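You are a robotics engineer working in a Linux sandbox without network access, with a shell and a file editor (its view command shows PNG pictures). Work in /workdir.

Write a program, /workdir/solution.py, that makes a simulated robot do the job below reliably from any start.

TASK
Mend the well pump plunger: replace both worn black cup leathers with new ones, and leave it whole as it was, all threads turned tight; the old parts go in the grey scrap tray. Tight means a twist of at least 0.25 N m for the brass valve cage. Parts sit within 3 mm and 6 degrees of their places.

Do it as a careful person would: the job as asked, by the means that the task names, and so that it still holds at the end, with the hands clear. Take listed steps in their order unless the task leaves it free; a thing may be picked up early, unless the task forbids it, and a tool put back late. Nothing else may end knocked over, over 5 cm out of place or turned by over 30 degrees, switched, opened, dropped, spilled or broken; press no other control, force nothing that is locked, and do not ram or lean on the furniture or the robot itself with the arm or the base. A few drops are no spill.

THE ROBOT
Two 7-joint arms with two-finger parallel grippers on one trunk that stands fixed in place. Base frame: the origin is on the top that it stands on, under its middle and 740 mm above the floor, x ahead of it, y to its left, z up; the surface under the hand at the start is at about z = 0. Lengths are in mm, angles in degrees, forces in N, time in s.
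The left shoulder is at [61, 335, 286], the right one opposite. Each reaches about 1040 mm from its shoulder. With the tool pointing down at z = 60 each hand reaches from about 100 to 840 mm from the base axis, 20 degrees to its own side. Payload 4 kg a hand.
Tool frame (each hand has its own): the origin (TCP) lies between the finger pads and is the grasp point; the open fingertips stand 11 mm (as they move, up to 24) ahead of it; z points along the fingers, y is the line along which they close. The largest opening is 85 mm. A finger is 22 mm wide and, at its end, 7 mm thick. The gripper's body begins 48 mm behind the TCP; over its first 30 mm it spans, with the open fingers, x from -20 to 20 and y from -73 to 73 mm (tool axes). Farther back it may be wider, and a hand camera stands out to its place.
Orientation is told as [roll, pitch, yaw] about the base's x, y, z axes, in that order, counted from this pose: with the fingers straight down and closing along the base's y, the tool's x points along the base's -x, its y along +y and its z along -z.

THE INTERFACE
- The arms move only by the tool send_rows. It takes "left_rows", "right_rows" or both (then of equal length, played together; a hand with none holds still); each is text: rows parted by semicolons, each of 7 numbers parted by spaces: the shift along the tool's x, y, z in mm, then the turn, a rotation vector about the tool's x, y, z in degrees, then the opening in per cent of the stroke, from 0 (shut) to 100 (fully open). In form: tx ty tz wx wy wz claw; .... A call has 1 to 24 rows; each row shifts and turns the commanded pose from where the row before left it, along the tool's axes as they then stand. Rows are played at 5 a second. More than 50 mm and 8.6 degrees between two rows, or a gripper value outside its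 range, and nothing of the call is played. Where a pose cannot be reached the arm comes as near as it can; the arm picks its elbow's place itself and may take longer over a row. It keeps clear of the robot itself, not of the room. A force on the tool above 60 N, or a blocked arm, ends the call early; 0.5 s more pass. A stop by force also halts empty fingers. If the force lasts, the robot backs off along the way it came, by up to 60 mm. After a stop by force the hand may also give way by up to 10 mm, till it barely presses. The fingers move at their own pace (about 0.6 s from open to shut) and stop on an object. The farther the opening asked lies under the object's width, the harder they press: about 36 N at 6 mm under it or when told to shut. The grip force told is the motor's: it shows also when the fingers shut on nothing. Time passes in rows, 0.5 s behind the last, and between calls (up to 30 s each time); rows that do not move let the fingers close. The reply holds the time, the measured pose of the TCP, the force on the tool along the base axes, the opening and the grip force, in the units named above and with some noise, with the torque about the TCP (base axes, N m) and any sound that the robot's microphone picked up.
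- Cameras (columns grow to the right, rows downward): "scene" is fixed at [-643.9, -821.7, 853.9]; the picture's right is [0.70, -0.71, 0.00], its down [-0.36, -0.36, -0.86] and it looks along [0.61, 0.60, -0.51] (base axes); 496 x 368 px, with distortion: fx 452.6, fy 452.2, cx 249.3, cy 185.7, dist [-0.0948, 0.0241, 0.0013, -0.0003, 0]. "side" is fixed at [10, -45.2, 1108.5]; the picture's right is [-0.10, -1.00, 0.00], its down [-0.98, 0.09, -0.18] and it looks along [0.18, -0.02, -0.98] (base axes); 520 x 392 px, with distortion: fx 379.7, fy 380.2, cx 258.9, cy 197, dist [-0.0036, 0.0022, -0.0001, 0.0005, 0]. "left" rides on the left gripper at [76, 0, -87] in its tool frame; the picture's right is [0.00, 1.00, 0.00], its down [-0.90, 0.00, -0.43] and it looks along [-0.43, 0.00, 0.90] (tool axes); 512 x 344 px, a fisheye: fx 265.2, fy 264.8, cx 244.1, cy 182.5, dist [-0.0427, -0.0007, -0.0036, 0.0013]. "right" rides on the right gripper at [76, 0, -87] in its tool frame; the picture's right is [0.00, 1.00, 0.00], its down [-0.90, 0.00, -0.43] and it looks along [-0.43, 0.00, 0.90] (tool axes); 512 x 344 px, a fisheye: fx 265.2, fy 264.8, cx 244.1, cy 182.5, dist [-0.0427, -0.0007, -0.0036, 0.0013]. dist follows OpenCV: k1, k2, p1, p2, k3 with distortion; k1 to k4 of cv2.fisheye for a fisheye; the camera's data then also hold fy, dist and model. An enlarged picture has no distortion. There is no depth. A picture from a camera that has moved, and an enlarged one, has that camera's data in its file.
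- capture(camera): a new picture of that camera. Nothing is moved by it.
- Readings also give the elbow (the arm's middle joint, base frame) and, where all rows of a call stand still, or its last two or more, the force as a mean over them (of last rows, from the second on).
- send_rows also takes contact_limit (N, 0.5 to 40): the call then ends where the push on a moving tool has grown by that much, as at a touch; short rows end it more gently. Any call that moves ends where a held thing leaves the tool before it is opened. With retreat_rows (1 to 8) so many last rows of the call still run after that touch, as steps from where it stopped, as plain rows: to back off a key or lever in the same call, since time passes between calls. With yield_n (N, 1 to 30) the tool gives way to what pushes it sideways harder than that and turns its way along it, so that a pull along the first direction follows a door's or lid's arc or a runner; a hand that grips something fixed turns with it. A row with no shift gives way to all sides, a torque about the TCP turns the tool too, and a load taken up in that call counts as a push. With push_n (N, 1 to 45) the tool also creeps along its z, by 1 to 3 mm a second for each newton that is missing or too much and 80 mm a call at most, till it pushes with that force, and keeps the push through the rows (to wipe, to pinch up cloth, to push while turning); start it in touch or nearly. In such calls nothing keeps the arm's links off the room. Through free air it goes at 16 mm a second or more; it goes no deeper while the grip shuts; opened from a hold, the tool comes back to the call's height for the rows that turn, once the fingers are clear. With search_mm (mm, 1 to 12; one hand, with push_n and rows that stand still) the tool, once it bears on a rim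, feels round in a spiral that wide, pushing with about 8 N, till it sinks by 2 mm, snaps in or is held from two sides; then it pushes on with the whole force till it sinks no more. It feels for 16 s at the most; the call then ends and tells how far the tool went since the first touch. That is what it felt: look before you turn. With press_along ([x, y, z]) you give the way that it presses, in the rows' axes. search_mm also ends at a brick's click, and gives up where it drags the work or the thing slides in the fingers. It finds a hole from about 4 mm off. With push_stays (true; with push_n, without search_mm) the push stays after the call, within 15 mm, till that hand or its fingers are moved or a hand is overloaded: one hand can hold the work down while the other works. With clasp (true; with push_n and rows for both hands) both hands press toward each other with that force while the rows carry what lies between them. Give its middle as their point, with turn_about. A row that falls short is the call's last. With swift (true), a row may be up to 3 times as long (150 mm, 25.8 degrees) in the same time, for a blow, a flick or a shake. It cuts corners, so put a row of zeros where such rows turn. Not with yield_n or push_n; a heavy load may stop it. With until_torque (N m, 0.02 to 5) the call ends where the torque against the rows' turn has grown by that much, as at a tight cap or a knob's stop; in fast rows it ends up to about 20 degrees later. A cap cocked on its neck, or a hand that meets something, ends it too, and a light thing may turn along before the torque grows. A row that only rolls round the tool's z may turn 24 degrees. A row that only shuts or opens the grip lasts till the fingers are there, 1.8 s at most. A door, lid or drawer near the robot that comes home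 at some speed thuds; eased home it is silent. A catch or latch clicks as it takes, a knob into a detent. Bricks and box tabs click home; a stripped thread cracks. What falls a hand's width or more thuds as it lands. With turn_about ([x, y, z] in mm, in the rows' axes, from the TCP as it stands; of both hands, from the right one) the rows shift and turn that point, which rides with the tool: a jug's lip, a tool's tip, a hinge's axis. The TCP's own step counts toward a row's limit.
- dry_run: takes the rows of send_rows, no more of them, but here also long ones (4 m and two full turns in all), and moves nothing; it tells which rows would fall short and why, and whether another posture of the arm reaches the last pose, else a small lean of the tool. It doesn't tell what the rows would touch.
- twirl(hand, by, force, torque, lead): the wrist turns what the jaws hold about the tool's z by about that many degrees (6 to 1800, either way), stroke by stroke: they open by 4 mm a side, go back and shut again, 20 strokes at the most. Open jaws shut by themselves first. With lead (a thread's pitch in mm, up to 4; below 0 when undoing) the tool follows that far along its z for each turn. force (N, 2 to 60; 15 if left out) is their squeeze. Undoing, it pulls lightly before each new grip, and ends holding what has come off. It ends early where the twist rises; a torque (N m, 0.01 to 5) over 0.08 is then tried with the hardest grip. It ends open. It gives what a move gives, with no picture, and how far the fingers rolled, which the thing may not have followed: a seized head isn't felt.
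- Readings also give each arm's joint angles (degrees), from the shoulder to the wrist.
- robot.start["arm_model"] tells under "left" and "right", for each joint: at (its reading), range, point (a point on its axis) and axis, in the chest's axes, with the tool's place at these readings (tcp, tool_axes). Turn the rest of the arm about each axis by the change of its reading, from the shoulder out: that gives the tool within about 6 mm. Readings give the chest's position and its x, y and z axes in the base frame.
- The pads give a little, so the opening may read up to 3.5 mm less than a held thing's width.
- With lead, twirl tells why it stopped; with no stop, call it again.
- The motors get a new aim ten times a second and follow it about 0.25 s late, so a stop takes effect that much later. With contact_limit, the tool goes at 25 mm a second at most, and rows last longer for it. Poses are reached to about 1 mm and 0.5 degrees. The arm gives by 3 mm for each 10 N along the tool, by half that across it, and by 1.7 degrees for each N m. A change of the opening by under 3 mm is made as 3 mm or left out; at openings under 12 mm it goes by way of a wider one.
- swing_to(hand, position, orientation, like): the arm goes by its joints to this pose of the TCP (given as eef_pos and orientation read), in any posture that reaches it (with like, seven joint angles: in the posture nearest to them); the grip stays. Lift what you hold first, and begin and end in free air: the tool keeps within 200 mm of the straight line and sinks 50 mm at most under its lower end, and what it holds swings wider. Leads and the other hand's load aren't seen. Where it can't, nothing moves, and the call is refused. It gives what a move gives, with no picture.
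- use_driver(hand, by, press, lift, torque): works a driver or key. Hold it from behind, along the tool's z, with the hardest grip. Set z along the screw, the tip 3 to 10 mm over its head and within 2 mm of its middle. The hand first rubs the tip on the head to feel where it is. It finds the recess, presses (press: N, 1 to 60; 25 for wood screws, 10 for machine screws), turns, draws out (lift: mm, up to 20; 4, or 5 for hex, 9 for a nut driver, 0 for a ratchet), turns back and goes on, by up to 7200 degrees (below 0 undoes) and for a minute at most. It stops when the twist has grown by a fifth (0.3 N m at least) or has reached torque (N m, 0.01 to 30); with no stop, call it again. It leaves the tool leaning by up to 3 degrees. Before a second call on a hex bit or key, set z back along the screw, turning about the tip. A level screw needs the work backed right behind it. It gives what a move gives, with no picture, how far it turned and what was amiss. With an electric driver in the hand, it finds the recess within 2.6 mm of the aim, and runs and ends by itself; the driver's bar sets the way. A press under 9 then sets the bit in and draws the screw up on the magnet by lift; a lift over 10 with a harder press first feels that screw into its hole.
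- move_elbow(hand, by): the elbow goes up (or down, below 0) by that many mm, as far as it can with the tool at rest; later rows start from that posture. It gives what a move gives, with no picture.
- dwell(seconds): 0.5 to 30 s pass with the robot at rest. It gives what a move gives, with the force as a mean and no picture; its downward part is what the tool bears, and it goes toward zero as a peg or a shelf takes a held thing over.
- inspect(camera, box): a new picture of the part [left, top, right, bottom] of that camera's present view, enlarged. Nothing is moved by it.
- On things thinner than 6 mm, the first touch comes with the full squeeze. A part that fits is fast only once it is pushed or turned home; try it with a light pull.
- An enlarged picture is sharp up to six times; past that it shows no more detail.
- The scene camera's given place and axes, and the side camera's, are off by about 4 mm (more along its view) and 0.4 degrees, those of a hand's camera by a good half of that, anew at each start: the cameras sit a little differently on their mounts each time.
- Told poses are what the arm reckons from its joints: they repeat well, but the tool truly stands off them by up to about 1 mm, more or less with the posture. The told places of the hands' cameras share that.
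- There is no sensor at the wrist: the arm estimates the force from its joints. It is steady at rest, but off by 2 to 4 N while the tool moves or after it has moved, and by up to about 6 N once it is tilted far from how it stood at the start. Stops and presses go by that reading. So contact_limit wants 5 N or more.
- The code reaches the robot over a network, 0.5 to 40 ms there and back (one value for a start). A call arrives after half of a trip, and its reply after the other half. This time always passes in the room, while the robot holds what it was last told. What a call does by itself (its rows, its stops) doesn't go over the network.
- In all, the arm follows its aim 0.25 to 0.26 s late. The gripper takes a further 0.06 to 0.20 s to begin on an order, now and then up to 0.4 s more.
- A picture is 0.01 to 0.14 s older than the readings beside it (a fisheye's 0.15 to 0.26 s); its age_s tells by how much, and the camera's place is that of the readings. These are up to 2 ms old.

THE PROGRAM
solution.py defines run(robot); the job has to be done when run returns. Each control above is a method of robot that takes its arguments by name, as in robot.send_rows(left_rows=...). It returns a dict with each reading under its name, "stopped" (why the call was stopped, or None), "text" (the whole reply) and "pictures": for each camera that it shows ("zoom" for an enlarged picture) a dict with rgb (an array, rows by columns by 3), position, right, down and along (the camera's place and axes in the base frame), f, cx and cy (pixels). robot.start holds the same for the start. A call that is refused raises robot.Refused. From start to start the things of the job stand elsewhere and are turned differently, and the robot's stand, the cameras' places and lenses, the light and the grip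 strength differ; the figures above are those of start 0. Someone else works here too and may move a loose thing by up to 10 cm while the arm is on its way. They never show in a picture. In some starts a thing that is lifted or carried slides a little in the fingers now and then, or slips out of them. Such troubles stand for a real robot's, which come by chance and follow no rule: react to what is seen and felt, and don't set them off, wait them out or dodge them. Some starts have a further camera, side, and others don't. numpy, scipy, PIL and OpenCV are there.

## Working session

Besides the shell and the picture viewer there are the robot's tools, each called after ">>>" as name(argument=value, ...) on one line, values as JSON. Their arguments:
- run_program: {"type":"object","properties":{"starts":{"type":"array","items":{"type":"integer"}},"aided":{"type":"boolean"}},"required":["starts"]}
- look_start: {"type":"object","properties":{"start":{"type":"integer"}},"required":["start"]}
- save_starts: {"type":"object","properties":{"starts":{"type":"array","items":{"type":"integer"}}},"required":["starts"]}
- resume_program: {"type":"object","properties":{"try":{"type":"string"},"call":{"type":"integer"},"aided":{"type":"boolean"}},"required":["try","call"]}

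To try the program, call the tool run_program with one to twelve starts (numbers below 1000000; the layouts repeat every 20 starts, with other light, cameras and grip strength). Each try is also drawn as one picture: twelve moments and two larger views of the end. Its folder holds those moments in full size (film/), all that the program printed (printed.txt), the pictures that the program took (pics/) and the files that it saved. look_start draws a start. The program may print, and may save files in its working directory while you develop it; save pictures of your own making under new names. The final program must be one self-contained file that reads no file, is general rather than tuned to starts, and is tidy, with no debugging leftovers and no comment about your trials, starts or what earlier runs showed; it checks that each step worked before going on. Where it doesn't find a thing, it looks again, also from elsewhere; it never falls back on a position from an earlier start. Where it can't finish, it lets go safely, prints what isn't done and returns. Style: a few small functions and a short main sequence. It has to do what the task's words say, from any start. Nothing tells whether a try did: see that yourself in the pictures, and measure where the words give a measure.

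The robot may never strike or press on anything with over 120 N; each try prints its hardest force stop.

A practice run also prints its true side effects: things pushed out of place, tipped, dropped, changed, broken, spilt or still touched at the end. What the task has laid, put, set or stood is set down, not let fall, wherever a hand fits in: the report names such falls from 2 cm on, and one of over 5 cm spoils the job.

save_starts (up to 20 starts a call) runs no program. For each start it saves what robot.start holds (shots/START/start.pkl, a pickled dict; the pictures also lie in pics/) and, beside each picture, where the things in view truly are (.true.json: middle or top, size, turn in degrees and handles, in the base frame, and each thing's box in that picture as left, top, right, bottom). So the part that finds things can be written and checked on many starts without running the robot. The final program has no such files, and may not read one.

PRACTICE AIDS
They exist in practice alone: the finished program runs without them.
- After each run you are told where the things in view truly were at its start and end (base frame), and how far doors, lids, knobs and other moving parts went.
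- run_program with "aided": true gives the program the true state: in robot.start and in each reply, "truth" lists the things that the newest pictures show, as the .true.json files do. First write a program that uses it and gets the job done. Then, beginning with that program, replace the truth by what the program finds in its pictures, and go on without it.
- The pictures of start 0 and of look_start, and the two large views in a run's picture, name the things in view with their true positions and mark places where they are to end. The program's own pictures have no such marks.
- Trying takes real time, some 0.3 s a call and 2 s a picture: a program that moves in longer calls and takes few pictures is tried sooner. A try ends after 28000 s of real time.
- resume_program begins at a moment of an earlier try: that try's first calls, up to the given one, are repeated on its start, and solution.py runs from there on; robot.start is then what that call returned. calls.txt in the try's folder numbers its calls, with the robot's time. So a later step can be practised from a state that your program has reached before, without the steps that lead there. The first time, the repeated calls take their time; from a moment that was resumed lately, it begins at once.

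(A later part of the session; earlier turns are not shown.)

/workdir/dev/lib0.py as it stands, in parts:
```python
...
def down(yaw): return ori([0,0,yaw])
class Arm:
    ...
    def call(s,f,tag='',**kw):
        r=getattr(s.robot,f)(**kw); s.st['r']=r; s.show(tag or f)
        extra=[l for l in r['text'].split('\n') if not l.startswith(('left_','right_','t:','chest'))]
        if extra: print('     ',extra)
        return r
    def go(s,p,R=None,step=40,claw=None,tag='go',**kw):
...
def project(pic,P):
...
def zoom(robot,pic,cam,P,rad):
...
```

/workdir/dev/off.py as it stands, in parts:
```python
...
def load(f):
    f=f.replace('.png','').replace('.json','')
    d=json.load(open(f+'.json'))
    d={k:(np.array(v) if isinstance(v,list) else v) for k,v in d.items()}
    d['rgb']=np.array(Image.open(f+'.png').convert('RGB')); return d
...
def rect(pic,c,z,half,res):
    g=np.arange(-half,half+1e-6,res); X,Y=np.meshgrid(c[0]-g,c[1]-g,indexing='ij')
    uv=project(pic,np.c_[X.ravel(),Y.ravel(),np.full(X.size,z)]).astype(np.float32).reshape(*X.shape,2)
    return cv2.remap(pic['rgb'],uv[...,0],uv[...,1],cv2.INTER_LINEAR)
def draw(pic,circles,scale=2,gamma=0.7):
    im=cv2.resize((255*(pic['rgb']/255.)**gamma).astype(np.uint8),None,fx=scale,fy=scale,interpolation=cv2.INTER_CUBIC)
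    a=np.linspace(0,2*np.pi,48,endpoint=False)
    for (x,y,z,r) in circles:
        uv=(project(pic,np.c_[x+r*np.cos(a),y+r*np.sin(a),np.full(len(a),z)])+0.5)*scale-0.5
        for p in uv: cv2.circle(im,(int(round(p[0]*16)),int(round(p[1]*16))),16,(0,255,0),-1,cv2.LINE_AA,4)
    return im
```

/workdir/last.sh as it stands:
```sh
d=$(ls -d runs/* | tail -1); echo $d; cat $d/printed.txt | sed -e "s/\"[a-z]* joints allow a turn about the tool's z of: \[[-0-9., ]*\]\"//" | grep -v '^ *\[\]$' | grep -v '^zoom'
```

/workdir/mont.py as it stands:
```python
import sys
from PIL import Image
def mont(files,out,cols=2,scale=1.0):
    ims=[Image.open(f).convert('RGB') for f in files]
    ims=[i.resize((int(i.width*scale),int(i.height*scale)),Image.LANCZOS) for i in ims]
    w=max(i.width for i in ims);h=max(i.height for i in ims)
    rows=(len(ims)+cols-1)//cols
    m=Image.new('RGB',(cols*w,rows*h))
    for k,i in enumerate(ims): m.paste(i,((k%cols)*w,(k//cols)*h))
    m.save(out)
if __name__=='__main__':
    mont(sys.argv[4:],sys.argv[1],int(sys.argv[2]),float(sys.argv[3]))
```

```bash
cd /workdir; python3 - <<'E'
import sys; sys.path.insert(0,'dev')
from off import *
from scipy.ndimage import map_coordinates, gaussian_filter
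from scipy.optimize import least_squares
# hex size as seen at z=138
for f,c in (('009',(207.05,-52.15)),('012',(209.23,-53.59)),('016',(211.85,-53.09)),('025',(211.84,-52.8))):
    p=load(f'runs/004_start0/pics/{f}_zoom.png'); im=gaussian_filter(p['rgb'].astype(float),(1,1,0))
    out=[]
    for k in range(6):
        a=np.radians(30+60*k); n=np.array([np.cos(a),np.sin(a)]); t=np.array([-n[1],n[0]])
        r=np.arange(11,15,0.02); prof=0
        for s in np.linspace(-5,5,21):
            P=np.c_[np.array(c)+r[:,None]*n+s*t,np.full(len(r),138)]
            uv=project(p,P); prof=prof+np.stack([map_coordinates(im[...,j],uv[:,::-1].T,order=1) for j in range(3)],1)
        g=np.linalg.norm(np.gradient(gaussian_filter(prof,(4,0)),axis=0),axis=1); out.append(round(r[g.argmax()],2))
    print(out,2*np.mean(out))
E
```

```text
[np.float64(12.72), np.float64(12.74), np.float64(13.18), np.float64(12.72), np.float64(12.74), np.float64(12.74)] 25.61333333333333
[np.float64(12.68), np.float64(12.7), np.float64(12.76), np.float64(12.74), np.float64(12.74), np.float64(14.64)] 26.08666666666667
[np.float64(12.64), np.float64(12.6), np.float64(12.62), np.float64(12.68), np.float64(12.64), np.float64(12.62)] 25.266666666666666
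[np.float64(12.76), np.float64(12.74), np.float64(12.76), np.float64(12.78), np.float64(12.74), np.float64(12.74)] 25.506666666666664
```

```bash
cd /workdir; python3 - <<'E'
import sys; sys.path.insert(0,'dev')
from off import *
ims=[]
for s in (0,15,16,8):
    p=load(f'shots/{s}/pics/000_side.png')
    im=rect(p,(250,0),0,900,2).copy()
    for x in range(-600,1200,100):
        for y in range(-900,901,100):
            cv2.circle(im,(int((900-y)/2),int((1150-x)/2)),3 if x%500 or y%500 else 6,(0,255,0) if (x,y)!=(0,0) else (255,0,0),-1)
    ims.append(im)
Image.fromarray(np.vstack([np.hstack(ims[:2]),np.hstack(ims[2:])])).save('pics/a.png')
E
```

```text
(no output)
```

View /workdir/pics/a.png

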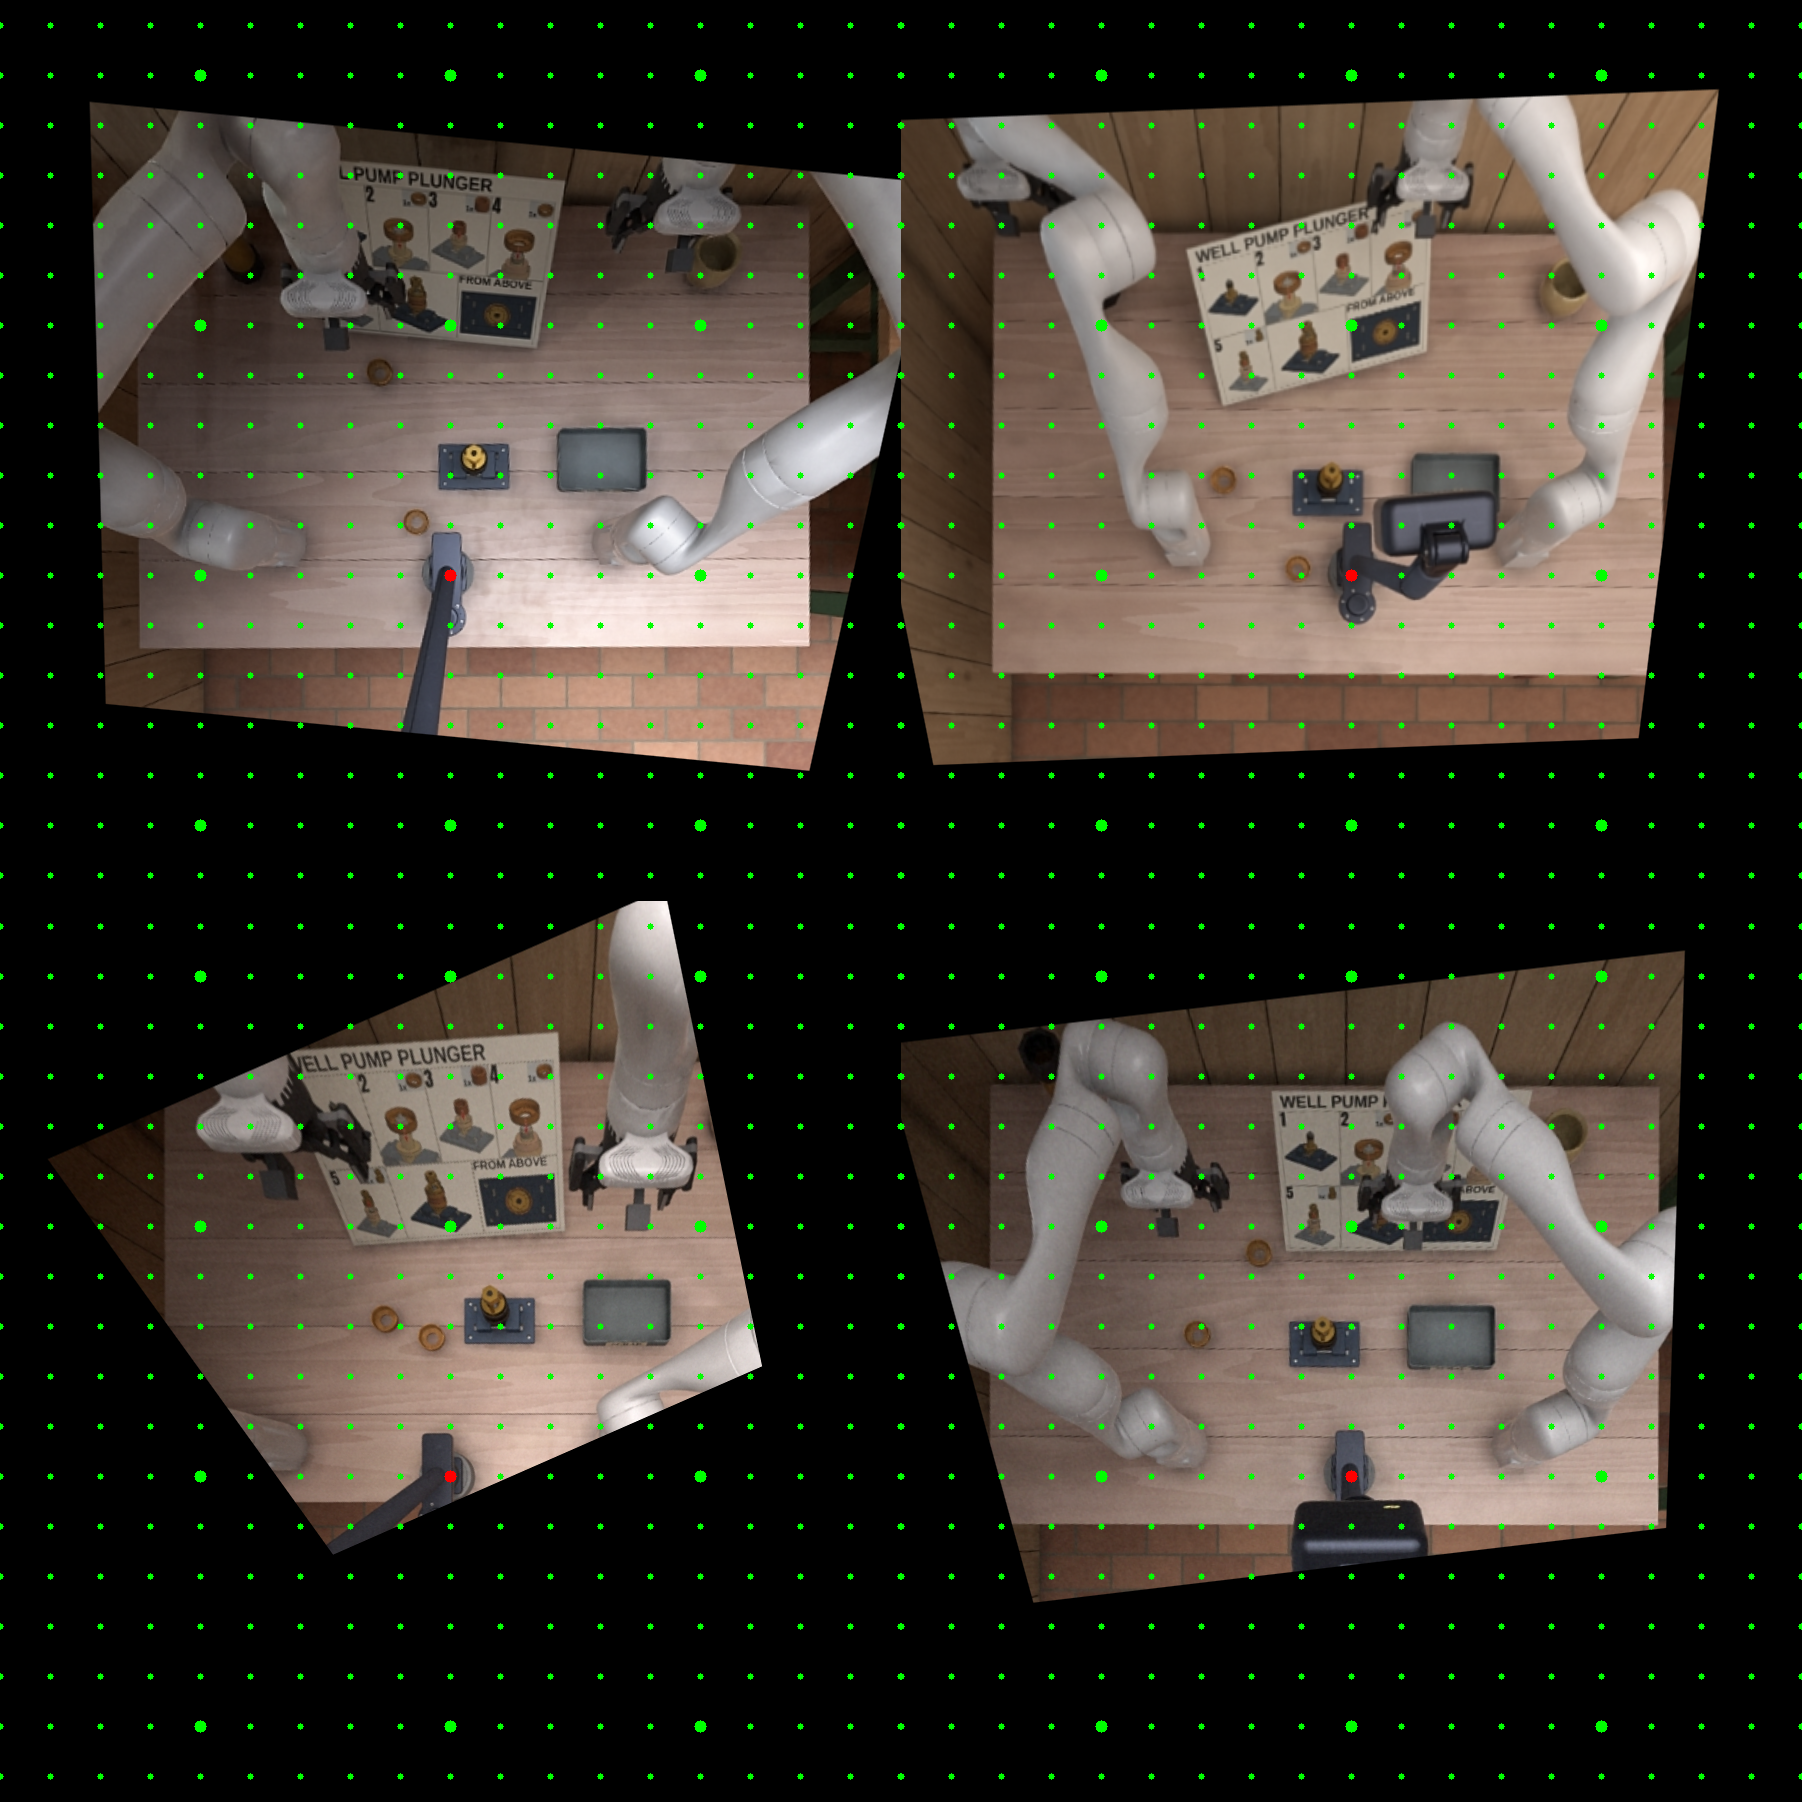

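```bash
cd /workdir; grep -E '^(back|undo|go|dz)' runs/007_start0/printed.txt | sed -e 's/F=.*q=/q=/' | cut -c1-150 | head -32; python3 - <<'E'
import pickle,numpy as np
from scipy.spatial.transform import Rotation as Rot
d=pickle.load(open('shots/0/start.pkl','rb'))
def fk(m,q):
    R=np.eye(3);t=np.zeros(3);pts=[]
    for a,p,ax,v in zip(m['at'],m['point'],m['axis'],q):
        p=np.array(p);pts.append(R@p+t)
        Rj=Rot.from_rotvec(np.radians(v-a)*np.array(ax)).as_matrix()
        t=R@(p-Rj@p)+t;R=R@Rj
    return R@m['tcp']+t+[0,0,285.8],R@np.array(m['tool_axes']).T,np.array(pts)+[0,0,285.8]
np.set_printoptions(precision=1,suppress=True)
for h in ('left','right'):
    m=d['arm_model'][h]
    for q in ([0]*7,[0,30,0,90,0,60,0],[30,30,0,90,0,60,0],[30,30,0,90,0,60,50]):
        p,R,pts=fk(m,q);print(h,q,p,R[:,0].round(2),R[:,2].round(2),pts[3],pts[5])
print(fk(d['arm_model']['right'],[0]*7)[2])
E
```

```text
go             t=180.8 p=[210.2, -50.1, 152.3] o=[0.0, 0.1, 0.1] q=[13.3, 29.0, -65.5, 121.5, 34.5, 51.1, 80.9] stop=None
back           t=182.8 p=[210.0, -50.2, 152.5] o=[0.0, -0.2, -120.1] q=[78.6, 14.7, 20.8, 123.3, -7.6, 43.3, 6.9] stop=None
undo           t=186.3 p=[209.7, -50.1, 153.3] o=[0.1, -0.3, 0.2] q=[13.4, 28.8, -65.8, 121.6, 34.7, 51.1, 80.5] stop=None
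back           t=189.3 p=[210.1, -50.4, 153.3] o=[-0.1, -0.1, -120.2] q=[78.5, 14.5, 20.6, 123.4, -7.6, 43.3, 6.9] stop=None
undo           t=193.0 p=[210.3, -50.2, 154.1] o=[0.0, -0.1, 0.2] q=[13.2, 28.8, -65.9, 121.4, 34.5, 51.3, 80.9] stop=None
back           t=196.1 p=[209.8, -49.6, 153.8] o=[0.0, -0.1, -120.4] q=[78.3, 14.5, 20.2, 123.3, -7.2, 43.3, 6.2] stop=None
undo           t=199.9 p=[210.2, -49.8, 154.2] o=[-0.1, -0.1, -0.1] q=[13.2, 29.0, -66.0, 121.3, 34.6, 51.6, 80.5] stop=None
back           t=202.8 p=[209.8, -49.5, 154.3] o=[0.0, -0.1, -120.2] q=[78.2, 14.5, 19.9, 123.2, -7.1, 43.5, 6.1] stop=None
undo           t=206.4 p=[210.5, -50.3, 154.2] o=[0.2, -0.1, 0.3] q=[12.6, 29.0, -66.4, 121.5, 34.7, 51.3, 80.9] stop=None
dz             t=208.9 p=[210.1, -50.0, 204.8] o=[0.2, -0.1, 0.1] q=[5.8, 24.4, -73.7, 116.3, 27.6, 59.3, 87.2] stop=None
go             t=211.3 p=[269.6, -166.0, 204.4] o=[-0.1, 0.2, 0.1] q=[-31.4, 23.8, -88.5, 123.6, 27.9, 59.1, 107.9] stop=None
go             t=212.7 p=[270.4, -163.9, 75.5] o=[-0.1, 0.0, 0.0] q=[-3.1, 34.1, -56.2, 135.8, 52.8, 35.9, 85.2] stop=None
dz             t=214.6 p=[270.5, -163.9, 65.4] o=[-0.1, 0.1, 0.0] q=[-1.0, 35.2, -53.5, 136.4, 55.7, 34.1, 82.6] stop=stopped in row 7 (right hand): t
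go             t=217.1 p=[269.5, -165.9, 199.4] o=[0.2, -0.3, -0.5] q=[-31.0, 22.3, -86.6, 124.6, 27.1, 56.8, 108.6] stop=None
go             t=218.4 p=[208.9, -49.9, 169.6] o=[-0.5, -0.1, 0.3] q=[12.3, 26.9, -66.8, 119.6, 31.3, 53.9, 83.8] stop=None
go             t=220.8 p=[209.9, -49.9, 130.6] o=[0.1, 0.2, -0.1] q=[16.8, 30.5, -61.0, 123.5, 37.0, 46.9, 78.7] stop=None
go             t=222.1 p=[209.9, -49.4, 99.6] o=[0.1, 0.3, -0.1] q=[21.3, 33.6, -55.5, 125.7, 42.5, 42.1, 73.9] stop=None
dz             t=229.1 p=[210.2, -49.7, 109.2] o=[0.5, -0.1, -0.1] q=[20.0, 32.3, -57.1, 125.5, 41.1, 42.9, 75.0] stop=None
dz             t=231.0 p=[210.3, -49.8, 144.7] o=[0.5, -0.1, -0.2] q=[14.8, 28.7, -63.2, 122.6, 34.9, 48.6, 80.6] stop=None
go             t=234.2 p=[220.3, -260.0, 146.0] o=[-0.3, 0.0, 0.0] q=[-53.9, 25.9, -98.7, 143.3, 36.4, 47.3, 107.6] stop=None
go             t=235.0 p=[221.7, -259.6, 128.7] o=[-0.3, 0.2, -0.1] q=[-47.1, 23.8, -88.6, 145.1, 37.9, 41.3, 108.1] stop=None
dz             t=236.3 p=[223.9, -259.0, 124.5] o=[-0.4, 0.4, 0.4] q=[-44.4, 26.7, -88.0, 145.2, 41.7, 42.5, 103.5] stop=None
go             t=238.1 p=[219.2, -259.7, 160.0] o=[-0.1, 0.1, 0.0] q=[-60.2, 24.9, -104.4, 141.7, 32.3, 49.9, 112.1] stop=None
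go             t=240.1 p=[211.3, -49.3, 160.3] o=[-0.2, 0.0, 0.0] q=[12.8, 28.3, -66.2, 120.4, 33.2, 52.5, 82.1] stop=None
go             t=242.2 p=[209.5, -49.9, 120.3] o=[0.3, 0.2, -0.1] q=[17.8, 31.7, -60.0, 124.5, 39.4, 45.3, 76.4] stop=None
go             t=243.3 p=[210.3, -50.6, 90.3] o=[-0.1, -0.2, -0.2] q=[22.7, 34.7, -54.2, 126.5, 45.0, 41.0, 71.3] stop=None
dz             t=246.5 p=[210.5, -50.0, 100.8] o=[0.0, -0.2, -0.2] q=[21.1, 33.6, -56.1, 125.8, 43.1, 42.5, 73.0] stop=None
dz             t=249.5 p=[210.2, -50.2, 160.5] o=[0.0, -0.2, -0.2] q=[12.7, 27.7, -66.1, 120.9, 32.9, 51.9, 82.1] stop=None
go             t=251.8 p=[190.3, -165.0, 159.6] o=[0.0, 0.1, -0.1] q=[-23.7, 17.7, -87.8, 136.9, 25.2, 45.3, 97.6] stop=None
go             t=254.5 p=[191.4, -163.9, 74.1] o=[-0.3, 0.2, 0.2] q=[-0.5, 53.3, -86.0, 144.9, 69.2, 58.7, 43.2] stop=None
dz             t=256.2 p=[192.7, -162.3, 64.6] o=[-0.7, 0.6, 0.2] q=[0.7, 57.4, -86.0, 144.8, 71.7, 61.7, 40.7] stop=None
go             t=258.3 p=[189.5, -165.4, 160.3] o=[0.1, -0.1, 0.2] q=[-12.1, 48.8, -107.9, 137.2, 49.4, 71.0, 55.5] stop=None
left [0, 0, 0, 0, 0, 0, 0] [  59.8  328.6 1330.4] [-1. -0. -0.] [-0.  0.  1.] [ 60.  335.4 706.6] [  59.9  328.8 1020.9]
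left [0, 30, 0, 90, 0, 60, 0] [542.7 328.6 183.6] [ 1. -0.  0.] [ 0.  0. -1.] [270.4 335.4 650.2] [542.7 328.8 493.1]
left [30, 30, 0, 90, 0, 60, 0] [477.3  87.4 183.6] [ 0.9 -0.5  0. ] [ 0. -0. -1.] [244.9 229.5 650.2] [477.4  87.6 493.1]
left [30, 30, 0, 90, 0, 60, 50] [477.3  87.4 183.6] [ 0.2 -1.   0. ] [ 0. -0. -1.] [244.9 229.5 650.2] [477.4  87.6 493.1]
right [0, 0, 0, 0, 0, 0, 0] [  59.8 -328.8 1330.5] [-1. -0. -0.] [-0.  0.  1.] [  59.9 -335.4  706.6] [  59.9 -328.9 1021. ]
right [0, 30, 0, 90, 0, 60, 0] [ 542.7 -328.8  183.6] [ 1. -0.  0.] [ 0. -0. -1.] [ 270.4 -335.4  650.3] [ 542.6 -328.9  493.1]
right [30, 30, 0, 90, 0, 60, 0] [477.5 -87.6 183.6] [0.9 0.5 0. ] [ 0. -0. -1.] [ 244.9 -229.5  650.3] [477.4 -87.8 493.1]
right [30, 30, 0, 90, 0, 60, 50] [477.4 -87.5 183.6] [ 0.2  1.  -0. ] [ 0. -0. -1.] [ 244.9 -229.5  650.3] [477.4 -87.8 493.1]
[[  60.  -330.   157.5]
 [  60.  -335.4  285.8]
 [  59.9 -341.8  496.2]
 [  59.9 -335.4  706.6]
 [  60.  -329.   915.1]
 [  59.9 -328.9 1021. ]
 [  59.9 -328.7 1188.5]]
```

```bash
cd /workdir; cat > dev/e5.py <<'E'
def run(robot):
    st={'r':robot.start}
    L,Rr=Arm(robot,'left',st),Arm(robot,'right',st)
    print(robot.start['pictures']['left']['position'],L.p)
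    L.go([400,330,420],down(60))
    for i in range(3): L.call('dwell',seconds=0.5)
    Rr.go([300,-100,300],down(-70),step=25)
    for i in range(3): Rr.call('dwell',seconds=0.5)
    def dry(A,p,R):
        rows=[];p0,Rc=A.p,A.R
        for (pp,RR) in (([p[0],p[1],230],R),([p[0],p[1],100],R),(p,R)):
            rows.append([*(Rc.T@(np.array(pp)-p0)),*np.degrees(Rot.from_matrix(Rc.T@RR).as_rotvec()),75]); p0,Rc=np.array(pp),RR
        t0=time.time()
        r=robot.dry_run(**{A.name+'_rows':'; '.join(' '.join(f'{v:.2f}' for v in r) for r in rows)})
        return r['text'],round(time.time()-t0,1),[k for k in r if k not in('text',)]
    for p in ([122,-14,23],[8,109,23],[100,64,23],[67,218,23],[181,324,23],[284,335,23]):
        for yaw in (0,-45,-90,-135,-179):
            print('R',p,yaw,dry(Rr,p,down(yaw))[:2])
    Rr.call('swing_to',hand='right',position=[400,-330,420],orientation=[0,0,-60])
    L.call('swing_to',hand='left',position=[300,100,300],orientation=[0,0,70])
    L.call('dwell',seconds=0.5)
    for p in ([122,-14,23],[8,109,23],[100,64,23],[320,-310,26],[170,-240,26]):
        for yaw in (-45,0,45,90,135,179):
            print('L',p,yaw,dry(L,p,down(yaw))[:2])
    print(dry(L,p,down(0)))
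    pic=robot.capture(camera='left')['pictures']['left']
    L.go([220,100,250],down(90))
    robot.dwell(seconds=0.5)
    pic=robot.capture(camera='left')['pictures']['left']
    zoom(robot,pic,'left',[30,0,70],110)
    for cam in ('scene','side'): zoom(robot,robot.start['pictures'][cam],cam,[0,0,70],130)
E
cat dev/lib0.py dev/e5.py > solution.py
```

```text
(no output)
```

>>> run_program(starts=[10])

```text
start 10: the program ran to its end; ended at 38 s after 79 calls; force stops 0; side effects: none; picture: runs/008_start10/film.png
truly, at the start (base frame, mm): new tan cup leather middle [122.0, -14.0, 9.0], turned -125.0 degrees; bronze spacer middle [210.0, -50.0, 64.0], turned -90.0 degrees; new tan cup leather middle [174.0, 129.0, 9.0], turned 166.0 degrees; brass valve cage middle [210.0, -50.0, 109.0], turned -90.0 degrees; worn black cup leather middle [210.0, -50.0, 57.0], turned -90.0 degrees; worn black cup leather middle [210.0, -50.0, 84.0], turned -90.0 degrees; well scrap top [220.0, -300.0, 4.0], turned -90.0 degrees; pump plunger leaflet middle [540.0, 54.0, 133.0], turned -70.0 degrees; tallow crock middle [600.0, -510.0, 36.0], turned -90.0 degrees; grey scrap tray middle [220.0, -300.0, 17.0], turned -90.0 degrees
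truly, at the end (base frame, mm): new tan cup leather middle [122.0, -14.0, 9.0], turned -125.0 degrees; bronze spacer middle [210.0, -50.0, 64.0], turned -90.0 degrees; new tan cup leather middle [174.0, 129.0, 9.0], turned 166.0 degrees; brass valve cage middle [210.0, -50.0, 109.0], turned -90.0 degrees; worn black cup leather middle [210.0, -50.0, 57.0], turned -90.0 degrees; worn black cup leather middle [210.0, -50.0, 84.0], turned -90.0 degrees; well scrap top [220.0, -300.0, 4.0], turned -90.0 degrees; pump plunger leaflet middle [540.0, 54.0, 133.0], turned -70.0 degrees
w is in reach', 0.2)
L [100, 64, 23] 45 ('every row is in reach', 0.3)
L [100, 64, 23] 90 ('every row is in reach', 0.2)
L [100, 64, 23] 135 ('every row is in reach', 0.3)
L [100, 64, 23] 179 ('every row is in reach', 0.3)
L [320, -310, 26] -45 ('left hand would fall short: row 1, 2, 3 (row 1: the arm would meet the other arm; short by 80.0 mm and 21.0 degrees; another posture of the arm reaches the last pose)', 1.6)
L [320, -310, 26] 0 ('left hand would fall short: row 1, 2, 3 (row 1: the arm would meet the other arm; short by 78.0 mm and 13.0 degrees; another posture of the arm reaches the last pose)', 1.4)
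L [320, -310, 26] 45 ('left hand would fall short: row 1, 2, 3 (row 1: the arm would meet the other arm; short by 77.0 mm and 5.0 degrees; another posture of the arm reaches the last pose)', 1.4)
L [320, -310, 26] 90 ('left hand would fall short: row 1, 2, 3 (row 1: the arm would meet the other arm; short by 77.0 mm and 3.0 degrees; another posture of the arm reaches the last pose)', 1.0)
L [320, -310, 26] 135 ('left hand would fall short: row 1, 2, 3 (row 1: the arm would meet the other arm; short by 75.0 mm and 12.0 degrees; another posture of the arm reaches the last pose)', 1.4)
L [320, -310, 26] 179 ('left hand would fall short: row 1, 2, 3 (row 1: the arm would meet the other arm; short by 75.0 mm and 20.0 degrees; another posture of the arm reaches the last pose)', 1.1)
L [170, -240, 26] -45 ('every row is in reach', 0.2)
L [170, -240, 26] 0 ('every row is in reach', 0.2)
L [170, -240, 26] 45 ('left hand would fall short: row 2, 3 (row 2: the arm would meet the other arm; short by 117.0 mm and 0.0 degrees; no clear posture reaches the last pose from here; it does with the tool turned by [-15.0, 0.0, 0.0] degrees about the base axes)', 1.4)
L [170, -240, 26] 90 ('every row is in reach', 0.3)
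L [170, -240, 26] 135 ('every row is in reach', 0.3)
L [170, -240, 26] 179 ('every row is in reach', 0.3)
('every row is in reach', 0.3, ['stopped', 'every row is in reach', 'pictures'])
go             t=36.5 p=[219.0, 99.2, 249.9] o=[0.0, 0.0, 90.1] F=[1.8, 0.9, -0.1] M=[0.07, 0.23, -0.25] open=85.2 g=0.0 q=[54.5, 0.3, -0.6, 117.6, 0.0, 62.1, 34.7] stop=None
      ["left joints allow a turn about the tool's z of: [140.0, -210.0]"]
zoom left [320, 0, 497, 153] 0.95 times; it has an f, cx and cy of its own
zoom scene [124, 121, 217, 214] 3.92 times; it has an f, cx and cy of its own
zoom side [184, 243, 288, 347] 3.77 times; it has an f, cx and cy of its own
```

```bash
cd /workdir; bash last.sh | sed -e 's/(1 is at the shoulder)//g' -e 's/hand would fall short//' | cut -c1-260; d=$(ls -d runs/* | tail -1); python3 mont.py pics/a.png 3 1 $(ls $d/pics/*.png | tail -n 5)
```

```text
runs/008_start10
[381.5  44.6 492.3] [457.2  45.  404.6]
go             t=2.9 p=[400.5, 329.9, 419.0] o=[0.2, 0.0, 60.0] F=[1.2, -1.6, 0.2] M=[0.42, 0.29, -0.05] open=85.2 g=0.1 q=[0.6, 3.8, 0.8, 82.0, 0.1, 94.4, 120.1] stop=None
dwell          t=3.9 p=[400.4, 329.9, 419.0] o=[0.2, 0.0, 60.0] F=[1.1, -1.7, 0.2] M=[0.42, 0.28, -0.05] open=85.2 g=0.0 q=[0.6, 3.8, 0.8, 82.0, 0.1, 94.4, 120.1] stop=None
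dwell          t=5.0 p=[400.4, 329.9, 419.0] o=[0.2, 0.0, 60.0] F=[1.1, -1.6, 0.2] M=[0.42, 0.29, -0.05] open=85.2 g=0.1 q=[0.6, 3.8, 0.8, 82.0, 0.1, 94.4, 120.1] stop=None
dwell          t=6.0 p=[400.4, 329.9, 419.0] o=[0.2, 0.0, 60.0] F=[1.1, -1.6, 0.2] M=[0.42, 0.29, -0.05] open=85.2 g=0.0 q=[0.6, 3.8, 0.8, 82.0, 0.1, 94.4, 120.1] stop=None
go             t=8.9 p=[351.9, -198.6, 319.8] o=[0.0, -0.1, -47.5] F=[0.9, -1.0, 1.9] M=[0.15, 0.14, 0.01] open=85.2 g=0.1 q=[74.3, 60.6, 132.8, 103.5, -46.1, 117.4, -175.3] stop=None
      ['right hand out of reach, approached as far as the arm can: row 11 (row 11: joint 6, 7 at its end ; short by 19.0 mm and 4.0 degrees)', ]
dwell          t=9.9 p=[352.2, -199.1, 319.9] o=[0.0, 0.1, -47.5] F=[0.9, -1.0, 2.0] M=[0.14, 0.14, 0.02] open=85.2 g=0.1 q=[74.1, 60.5, 132.6, 103.4, -46.1, 117.4, -175.3] stop=None
dwell          t=11.0 p=[352.2, -199.1, 319.8] o=[0.0, 0.1, -47.5] F=[0.9, -1.1, 1.9] M=[0.14, 0.14, 0.01] open=85.2 g=0.1 q=[74.1, 60.5, 132.6, 103.4, -46.1, 117.4, -175.3] stop=None
dwell          t=12.0 p=[352.2, -199.1, 319.8] o=[0.0, 0.1, -47.5] F=[0.8, -1.0, 1.9] M=[0.13, 0.14, 0.01] open=85.2 g=0.1 q=[74.1, 60.5, 132.6, 103.4, -46.1, 117.4, -175.3] stop=None
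R [122, -14, 23] 0 ("right : row 1, 2, 3 (row 1: the arm would meet the robot's body; short by 141.0 mm and 21.0 degrees; another posture of the arm reaches the last pose)", 1.4)
R [122, -14, 23] -45 ('right : row 1, 2, 3 (row 1: joint 6, 7 at its end ; short by 287.0 mm and 2.0 degrees; another posture of the arm reaches the last pose)', 0.3)
R [122, -14, 23] -90 ('right : row 1, 2, 3 (row 1: joint 6, 7 at its end ; short by 306.0 mm and 42.0 degrees; another posture of the arm reaches the last pose)', 0.3)
R [122, -14, 23] -135 ('right : row 1, 2, 3 (row 1: joint 6, 7 at its end ; short by 308.0 mm and 88.0 degrees; another posture of the arm reaches the last pose)', 0.3)
R [122, -14, 23] -179 ('right : row 1, 2, 3 (row 1: joint 6, 7 at its end ; short by 308.0 mm and 131.0 degrees; another posture of the arm reaches the last pose)', 0.5)
R [8, 109, 23] 0 ('right : row 1, 2, 3 (row 1: joint 6, 7 at its end ; short by 366.0 mm and 36.0 degrees; no clear posture reaches the last pose from here; it does with the tool turned by [-15.0, 0.0, 0.0] degrees about the base axes)', 0.4)
R [8, 109, 23] -45 ('right : row 1, 2, 3 (row 1: joint 6, 7 at its end ; short by 459.0 mm and 2.0 degrees; another posture of the arm reaches the last pose)', 0.4)
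R [8, 109, 23] -90 ('right : row 1, 2, 3 (row 1: joint 6, 7 at its end ; short by 468.0 mm and 42.0 degrees; another posture of the arm reaches the last pose)', 0.4)
R [8, 109, 23] -135 ('right : row 1, 2, 3 (row 1: joint 6, 7 at its end ; short by 468.0 mm and 88.0 degrees; another posture of the arm reaches the last pose)', 0.3)
R [8, 109, 23] -179 ('right : row 1, 2, 3 (row 1: joint 6, 7 at its end ; short by 470.0 mm and 131.0 degrees; no clear posture reaches the last pose from here; it does with the tool turned by [-10.0, -11.0, 0.0] degrees about the base axes)', 0.5)
R [100, 64, 23] 0 ('right : row 1, 2, 3 (row 1: joint 6, 7 at its end ; short by 224.0 mm and 28.0 degrees; another posture of the arm reaches the last pose)', 0.4)
R [100, 64, 23] -45 ('right : row 1, 2, 3 (row 1: joint 6, 7 at its end ; short by 364.0 mm and 2.0 degrees; another posture of the arm reaches the last pose)', 0.3)
R [100, 64, 23] -90 ('right : row 1, 2, 3 (row 1: joint 6, 7 at its end ; short by 373.0 mm and 42.0 degrees; another posture of the arm reaches the last pose)', 0.4)
R [100, 64, 23] -135 ('right : row 1, 2, 3 (row 1: joint 6, 7 at its end ; short by 374.0 mm and 88.0 degrees; another posture of the arm reaches the last pose)', 0.4)
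R [100, 64, 23] -179 ('right : row 1, 2, 3 (row 1: joint 6, 7 at its end ; short by 375.0 mm and 131.0 degrees; another posture of the arm reaches the last pose)', 0.5)
R [67, 218, 23] 0 ('right : row 1, 2, 3 (row 1: joint 6, 7 at its end ; short by 491.0 mm and 45.0 degrees; no clear posture reaches the last pose from here; it does with the tool turned by [21.0, 21.0, 0.0] degrees about the base axes)', 0.5)
R [67, 218, 23] -45 ('right : row 1, 2, 3 (row 1: joint 6, 7 at its end ; short by 508.0 mm and 2.0 degrees; no clear posture reaches the last pose from here; it does with the tool turned by [11.0, 11.0, 0.0] degrees about the base axes)', 0.4)
R [67, 218, 23] -90 ('right : row 1, 2, 3 (row 1: joint 6, 7 at its end ; short by 511.0 mm and 43.0 degrees; no clear posture reaches the last pose from here; it does with the tool turned by [21.0, 21.0, 0.0] degrees about the base axes)', 0.5)
R [67, 218, 23] -135 ('right : row 1, 2, 3 (row 1: joint 6, 7 at its end ; short by 512.0 mm and 88.0 degrees; no clear posture reaches the last pose from here; it does with the tool turned by [11.0, 11.0, 0.0] degrees about the base axes)', 0.4)
R [67, 218, 23] -179 ('right : row 1, 2, 3 (row 1: joint 6, 7 at its end ; short by 512.0 mm and 131.0 degrees; no clear posture reaches the last pose from here; it does with the tool turned by [30.0, 0.0, 0.0] degrees about the base axes)', 0.4)
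R [181, 324, 23] 0 ('right : row 1, 2, 3 (row 1: joint 6, 7 at its end ; short by 548.0 mm and 47.0 degrees; no clear posture reaches the last pose from here; it does with the tool turned by [21.0, 21.0, 0.0] degrees about the base axes)', 0.4)
R [181, 324, 23] -45 ('right : row 1, 2, 3 (row 1: joint 6, 7 at its end ; short by 555.0 mm and 2.0 degrees; no clear posture reaches the last pose from here; it does with the tool turned by [11.0, 11.0, 0.0] degrees about the base axes)', 0.4)
R [181, 324, 23] -90 ('right : row 1, 2, 3 (row 1: joint 6, 7 at its end ; short by 557.0 mm and 43.0 degrees; no clear posture reaches the last pose from here; it does with the tool turned by [21.0, 21.0, 0.0] degrees about the base axes)', 0.6)
R [181, 324, 23] -135 ('right : row 1, 2, 3 (row 1: joint 6, 7 at its end ; short by 557.0 mm and 87.0 degrees; another posture of the arm reaches the last pose)', 0.3)
R [181, 324, 23] -179 ('right : row 1, 2, 3 (row 1: joint 6, 7 at its end ; short by 557.0 mm and 131.0 degrees; another posture of the arm reaches the last pose)', 0.4)
R [284, 335, 23] 0 ('right : row 1, 2, 3 (row 1: joint 6, 7 at its end ; short by 541.0 mm and 47.0 degrees; another posture of the arm reaches the last pose)', 0.3)
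R [284, 335, 23] -45 ('right : row 1, 2, 3 (row 1: joint 6, 7 at its end ; short by 544.0 mm and 2.0 degrees; another posture of the arm reaches the last pose)', 0.4)
R [284, 335, 23] -90 ('right : row 1, 2, 3 (row 1: joint 6, 7 at its end ; short by 545.0 mm and 43.0 degrees; another posture of the arm reaches the last pose)', 0.3)
R [284, 335, 23] -135 ('right : row 1, 2, 3 (row 1: joint 6, 7 at its end ; short by 545.0 mm and 88.0 degrees; another posture of the arm reaches the last pose)', 0.3)
R [284, 335, 23] -179 ('right : row 1, 2, 3 (row 1: joint 6, 7 at its end ; short by 545.0 mm and 131.0 degrees; another posture of the arm reaches the last pose)', 0.3)
swing_to       t=28.9 p=[399.7, -329.8, 419.9] o=[0.0, 0.2, -59.9] F=[-1.2, 0.3, 0.5] M=[-0.01, -0.1, -0.15] open=85.2 g=0.1 q=[43.4, 3.5, 47.9, 83.3, -2.7, 94.5, 124.2] stop=None
swing_to       t=33.1 p=[300.4, 100.5, 299.7] o=[0.0, -0.1, 69.9] F=[1.1, 0.5, -0.2] M=[0.1, 0.09, -0.05] open=85.2 g=0.2 q=[48.4, 4.4, 5.3, 103.4, -0.4, 72.2, 67.2] stop=None
dwell          t=34.1 p=[300.4, 100.5, 299.8] o=[0.0, -0.1, 69.9] F=[1.0, 0.5, -0.2] M=[0.11, 0.08, -0.05] open=85.2 g=0.0 q=[48.4, 4.4, 5.3, 103.4, -0.4, 72.2, 67.2] stop=None
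L [122, -14, 23] -45 ('every row is in reach', 1.2)
L [122, -14, 23] 0 ('every row is in reach', 0.2)
L [122, -14, 23] 45 ('every row is in reach', 0.2)
L [122, -14, 23] 90 ('every row is in reach', 0.3)
L [122, -14, 23] 135 ('every row is in reach', 0.3)
L [122, -14, 23] 179 ('every row is in reach', 0.3)
L [8, 109, 23] -45 ('every row is in reach', 1.3)
L [8, 109, 23] 0 ("left : row 3 (row 3: the arm would meet the robot's body; short by 30.0 mm and 0.0 degrees; no clear posture reaches the last pose from here)", 1.4)
L [8, 109, 23] 45 ('every row is in reach', 1.2)
L [8, 109, 23] 90 ("left : row 3 (row 3: the arm would meet the robot's body; short by 52.0 mm and 0.0 degrees; no clear posture reaches the last pose from here; it does with the tool turned by [0.0, -30.0, 0.0] degrees about the base axes)", 1.3)
L [8, 109, 23] 135 ('every row is in reach', 0.3)
L [8, 109, 23] 179 ("left : row 3 (row 3: the arm would meet the robot's body; short by 30.0 mm and 0.0 degrees; no clear posture reaches the last pose from here)", 1.9)
L [100, 64, 23] -45 ('every row is in reach', 0.2)
L [100, 64, 23] 0 ('every row is in reach', 0.2)
L [100, 64, 23] 45 ('every row is in reach', 0.3)
L [100, 64, 23] 90 ('every row is in reach', 0.2)
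L [100, 64, 23] 135 ('every row is in reach', 0.3)
L [100, 64, 23] 179 ('every row is in reach', 0.3)
L [320, -310, 26] -45 ('left : row 1, 2, 3 (row 1: the arm would meet the other arm; short by 80.0 mm and 21.0 degrees; another posture of the arm reaches the last pose)', 1.6)
L [320, -310, 26] 0 ('left : row 1, 2, 3 (row 1: the arm would meet the other arm; short by 78.0 mm and 13.0 degrees; another posture of the arm reaches the last pose)', 1.4)
L [320, -310, 26] 45 ('left : row 1, 2, 3 (row 1: the arm would meet the other arm; short by 77.0 mm and 5.0 degrees; another posture of the arm reaches the last pose)', 1.4)
L [320, -310, 26] 90 ('left : row 1, 2, 3 (row 1: the arm would meet the other arm; short by 77.0 mm and 3.0 degrees; another posture of the arm reaches the last pose)', 1.0)
L [320, -310, 26] 135 ('left : row 1, 2, 3 (row 1: the arm would meet the other arm; short by 75.0 mm and 12.0 degrees; another posture of the arm reaches the last pose)', 1.4)
L [320, -310, 26] 179 ('left : row 1, 2, 3 (row 1: the arm would meet the other arm; short by 75.0 mm and 20.0 degrees; another posture of the arm reaches the last pose)', 1.1)
L [170, -240, 26] -45 ('every row is in reach', 0.2)
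L [170, -240, 26] 0 ('every row is in reach', 0.2)
L [170, -240, 26] 45 ('left : row 2, 3 (row 2: the arm would meet the other arm; short by 117.0 mm and 0.0 degrees; no clear posture reaches the last pose from here; it does with the tool turned by [-15.0, 0.0, 0.0] degrees about the base axes)', 1.4)
L [170, -240, 26] 90 ('every row is in reach', 0.3)
L [170, -240, 26] 135 ('every row is in reach', 0.3)
L [170, -240, 26] 179 ('every row is in reach', 0.3)
('every row is in reach', 0.3, ['stopped', 'every row is in reach', 'pictures'])
go             t=36.5 p=[219.0, 99.2, 249.9] o=[0.0, 0.0, 90.1] F=[1.8, 0.9, -0.1] M=[0.07, 0.23, -0.25] open=85.2 g=0.0 q=[54.5, 0.3, -0.6, 117.6, 0.0, 62.1, 34.7] stop=None
```

```bash
cd /workdir; python3 - <<'E'
import sys; sys.path.insert(0,'dev')
from off import *
def L(n):
    p=load(f'runs/007_start0/pics/{n}_zoom.png'); return p
ims=[]
# right camera: shift so the axis is at 210,-50
def fix(p,dz):
    p['position']=p['position']+[3.55-0.51*dz,-0.75,dz]; return p
c=(210,-50)
dz=2
ims.append(draw(fix(L('163'),dz),[(*c,48,21),(*c,106,3),(*c,95,8.5),(*c,92,10.5)]))
ims.append(draw(fix(L('105'),dz),[(*c,76,20.3),(*c,76,12),(*c,65,25.4),(*c,65,23)]))
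ims.append(draw(fix(L('073'),dz),[(*c,93,25.4),(*c,93,23),(*c,80,11.5)]))
p=L('165'); ims.append(draw(p,[(*c,48,21),(*c,106,3),(*c,95,8.5),(*c,92,10.5)]))
Image.fromarray(np.vstack([np.hstack(ims[:2]),np.hstack(ims[2:])])).save('pics/a.png')
E
```

```text
(no output)
```

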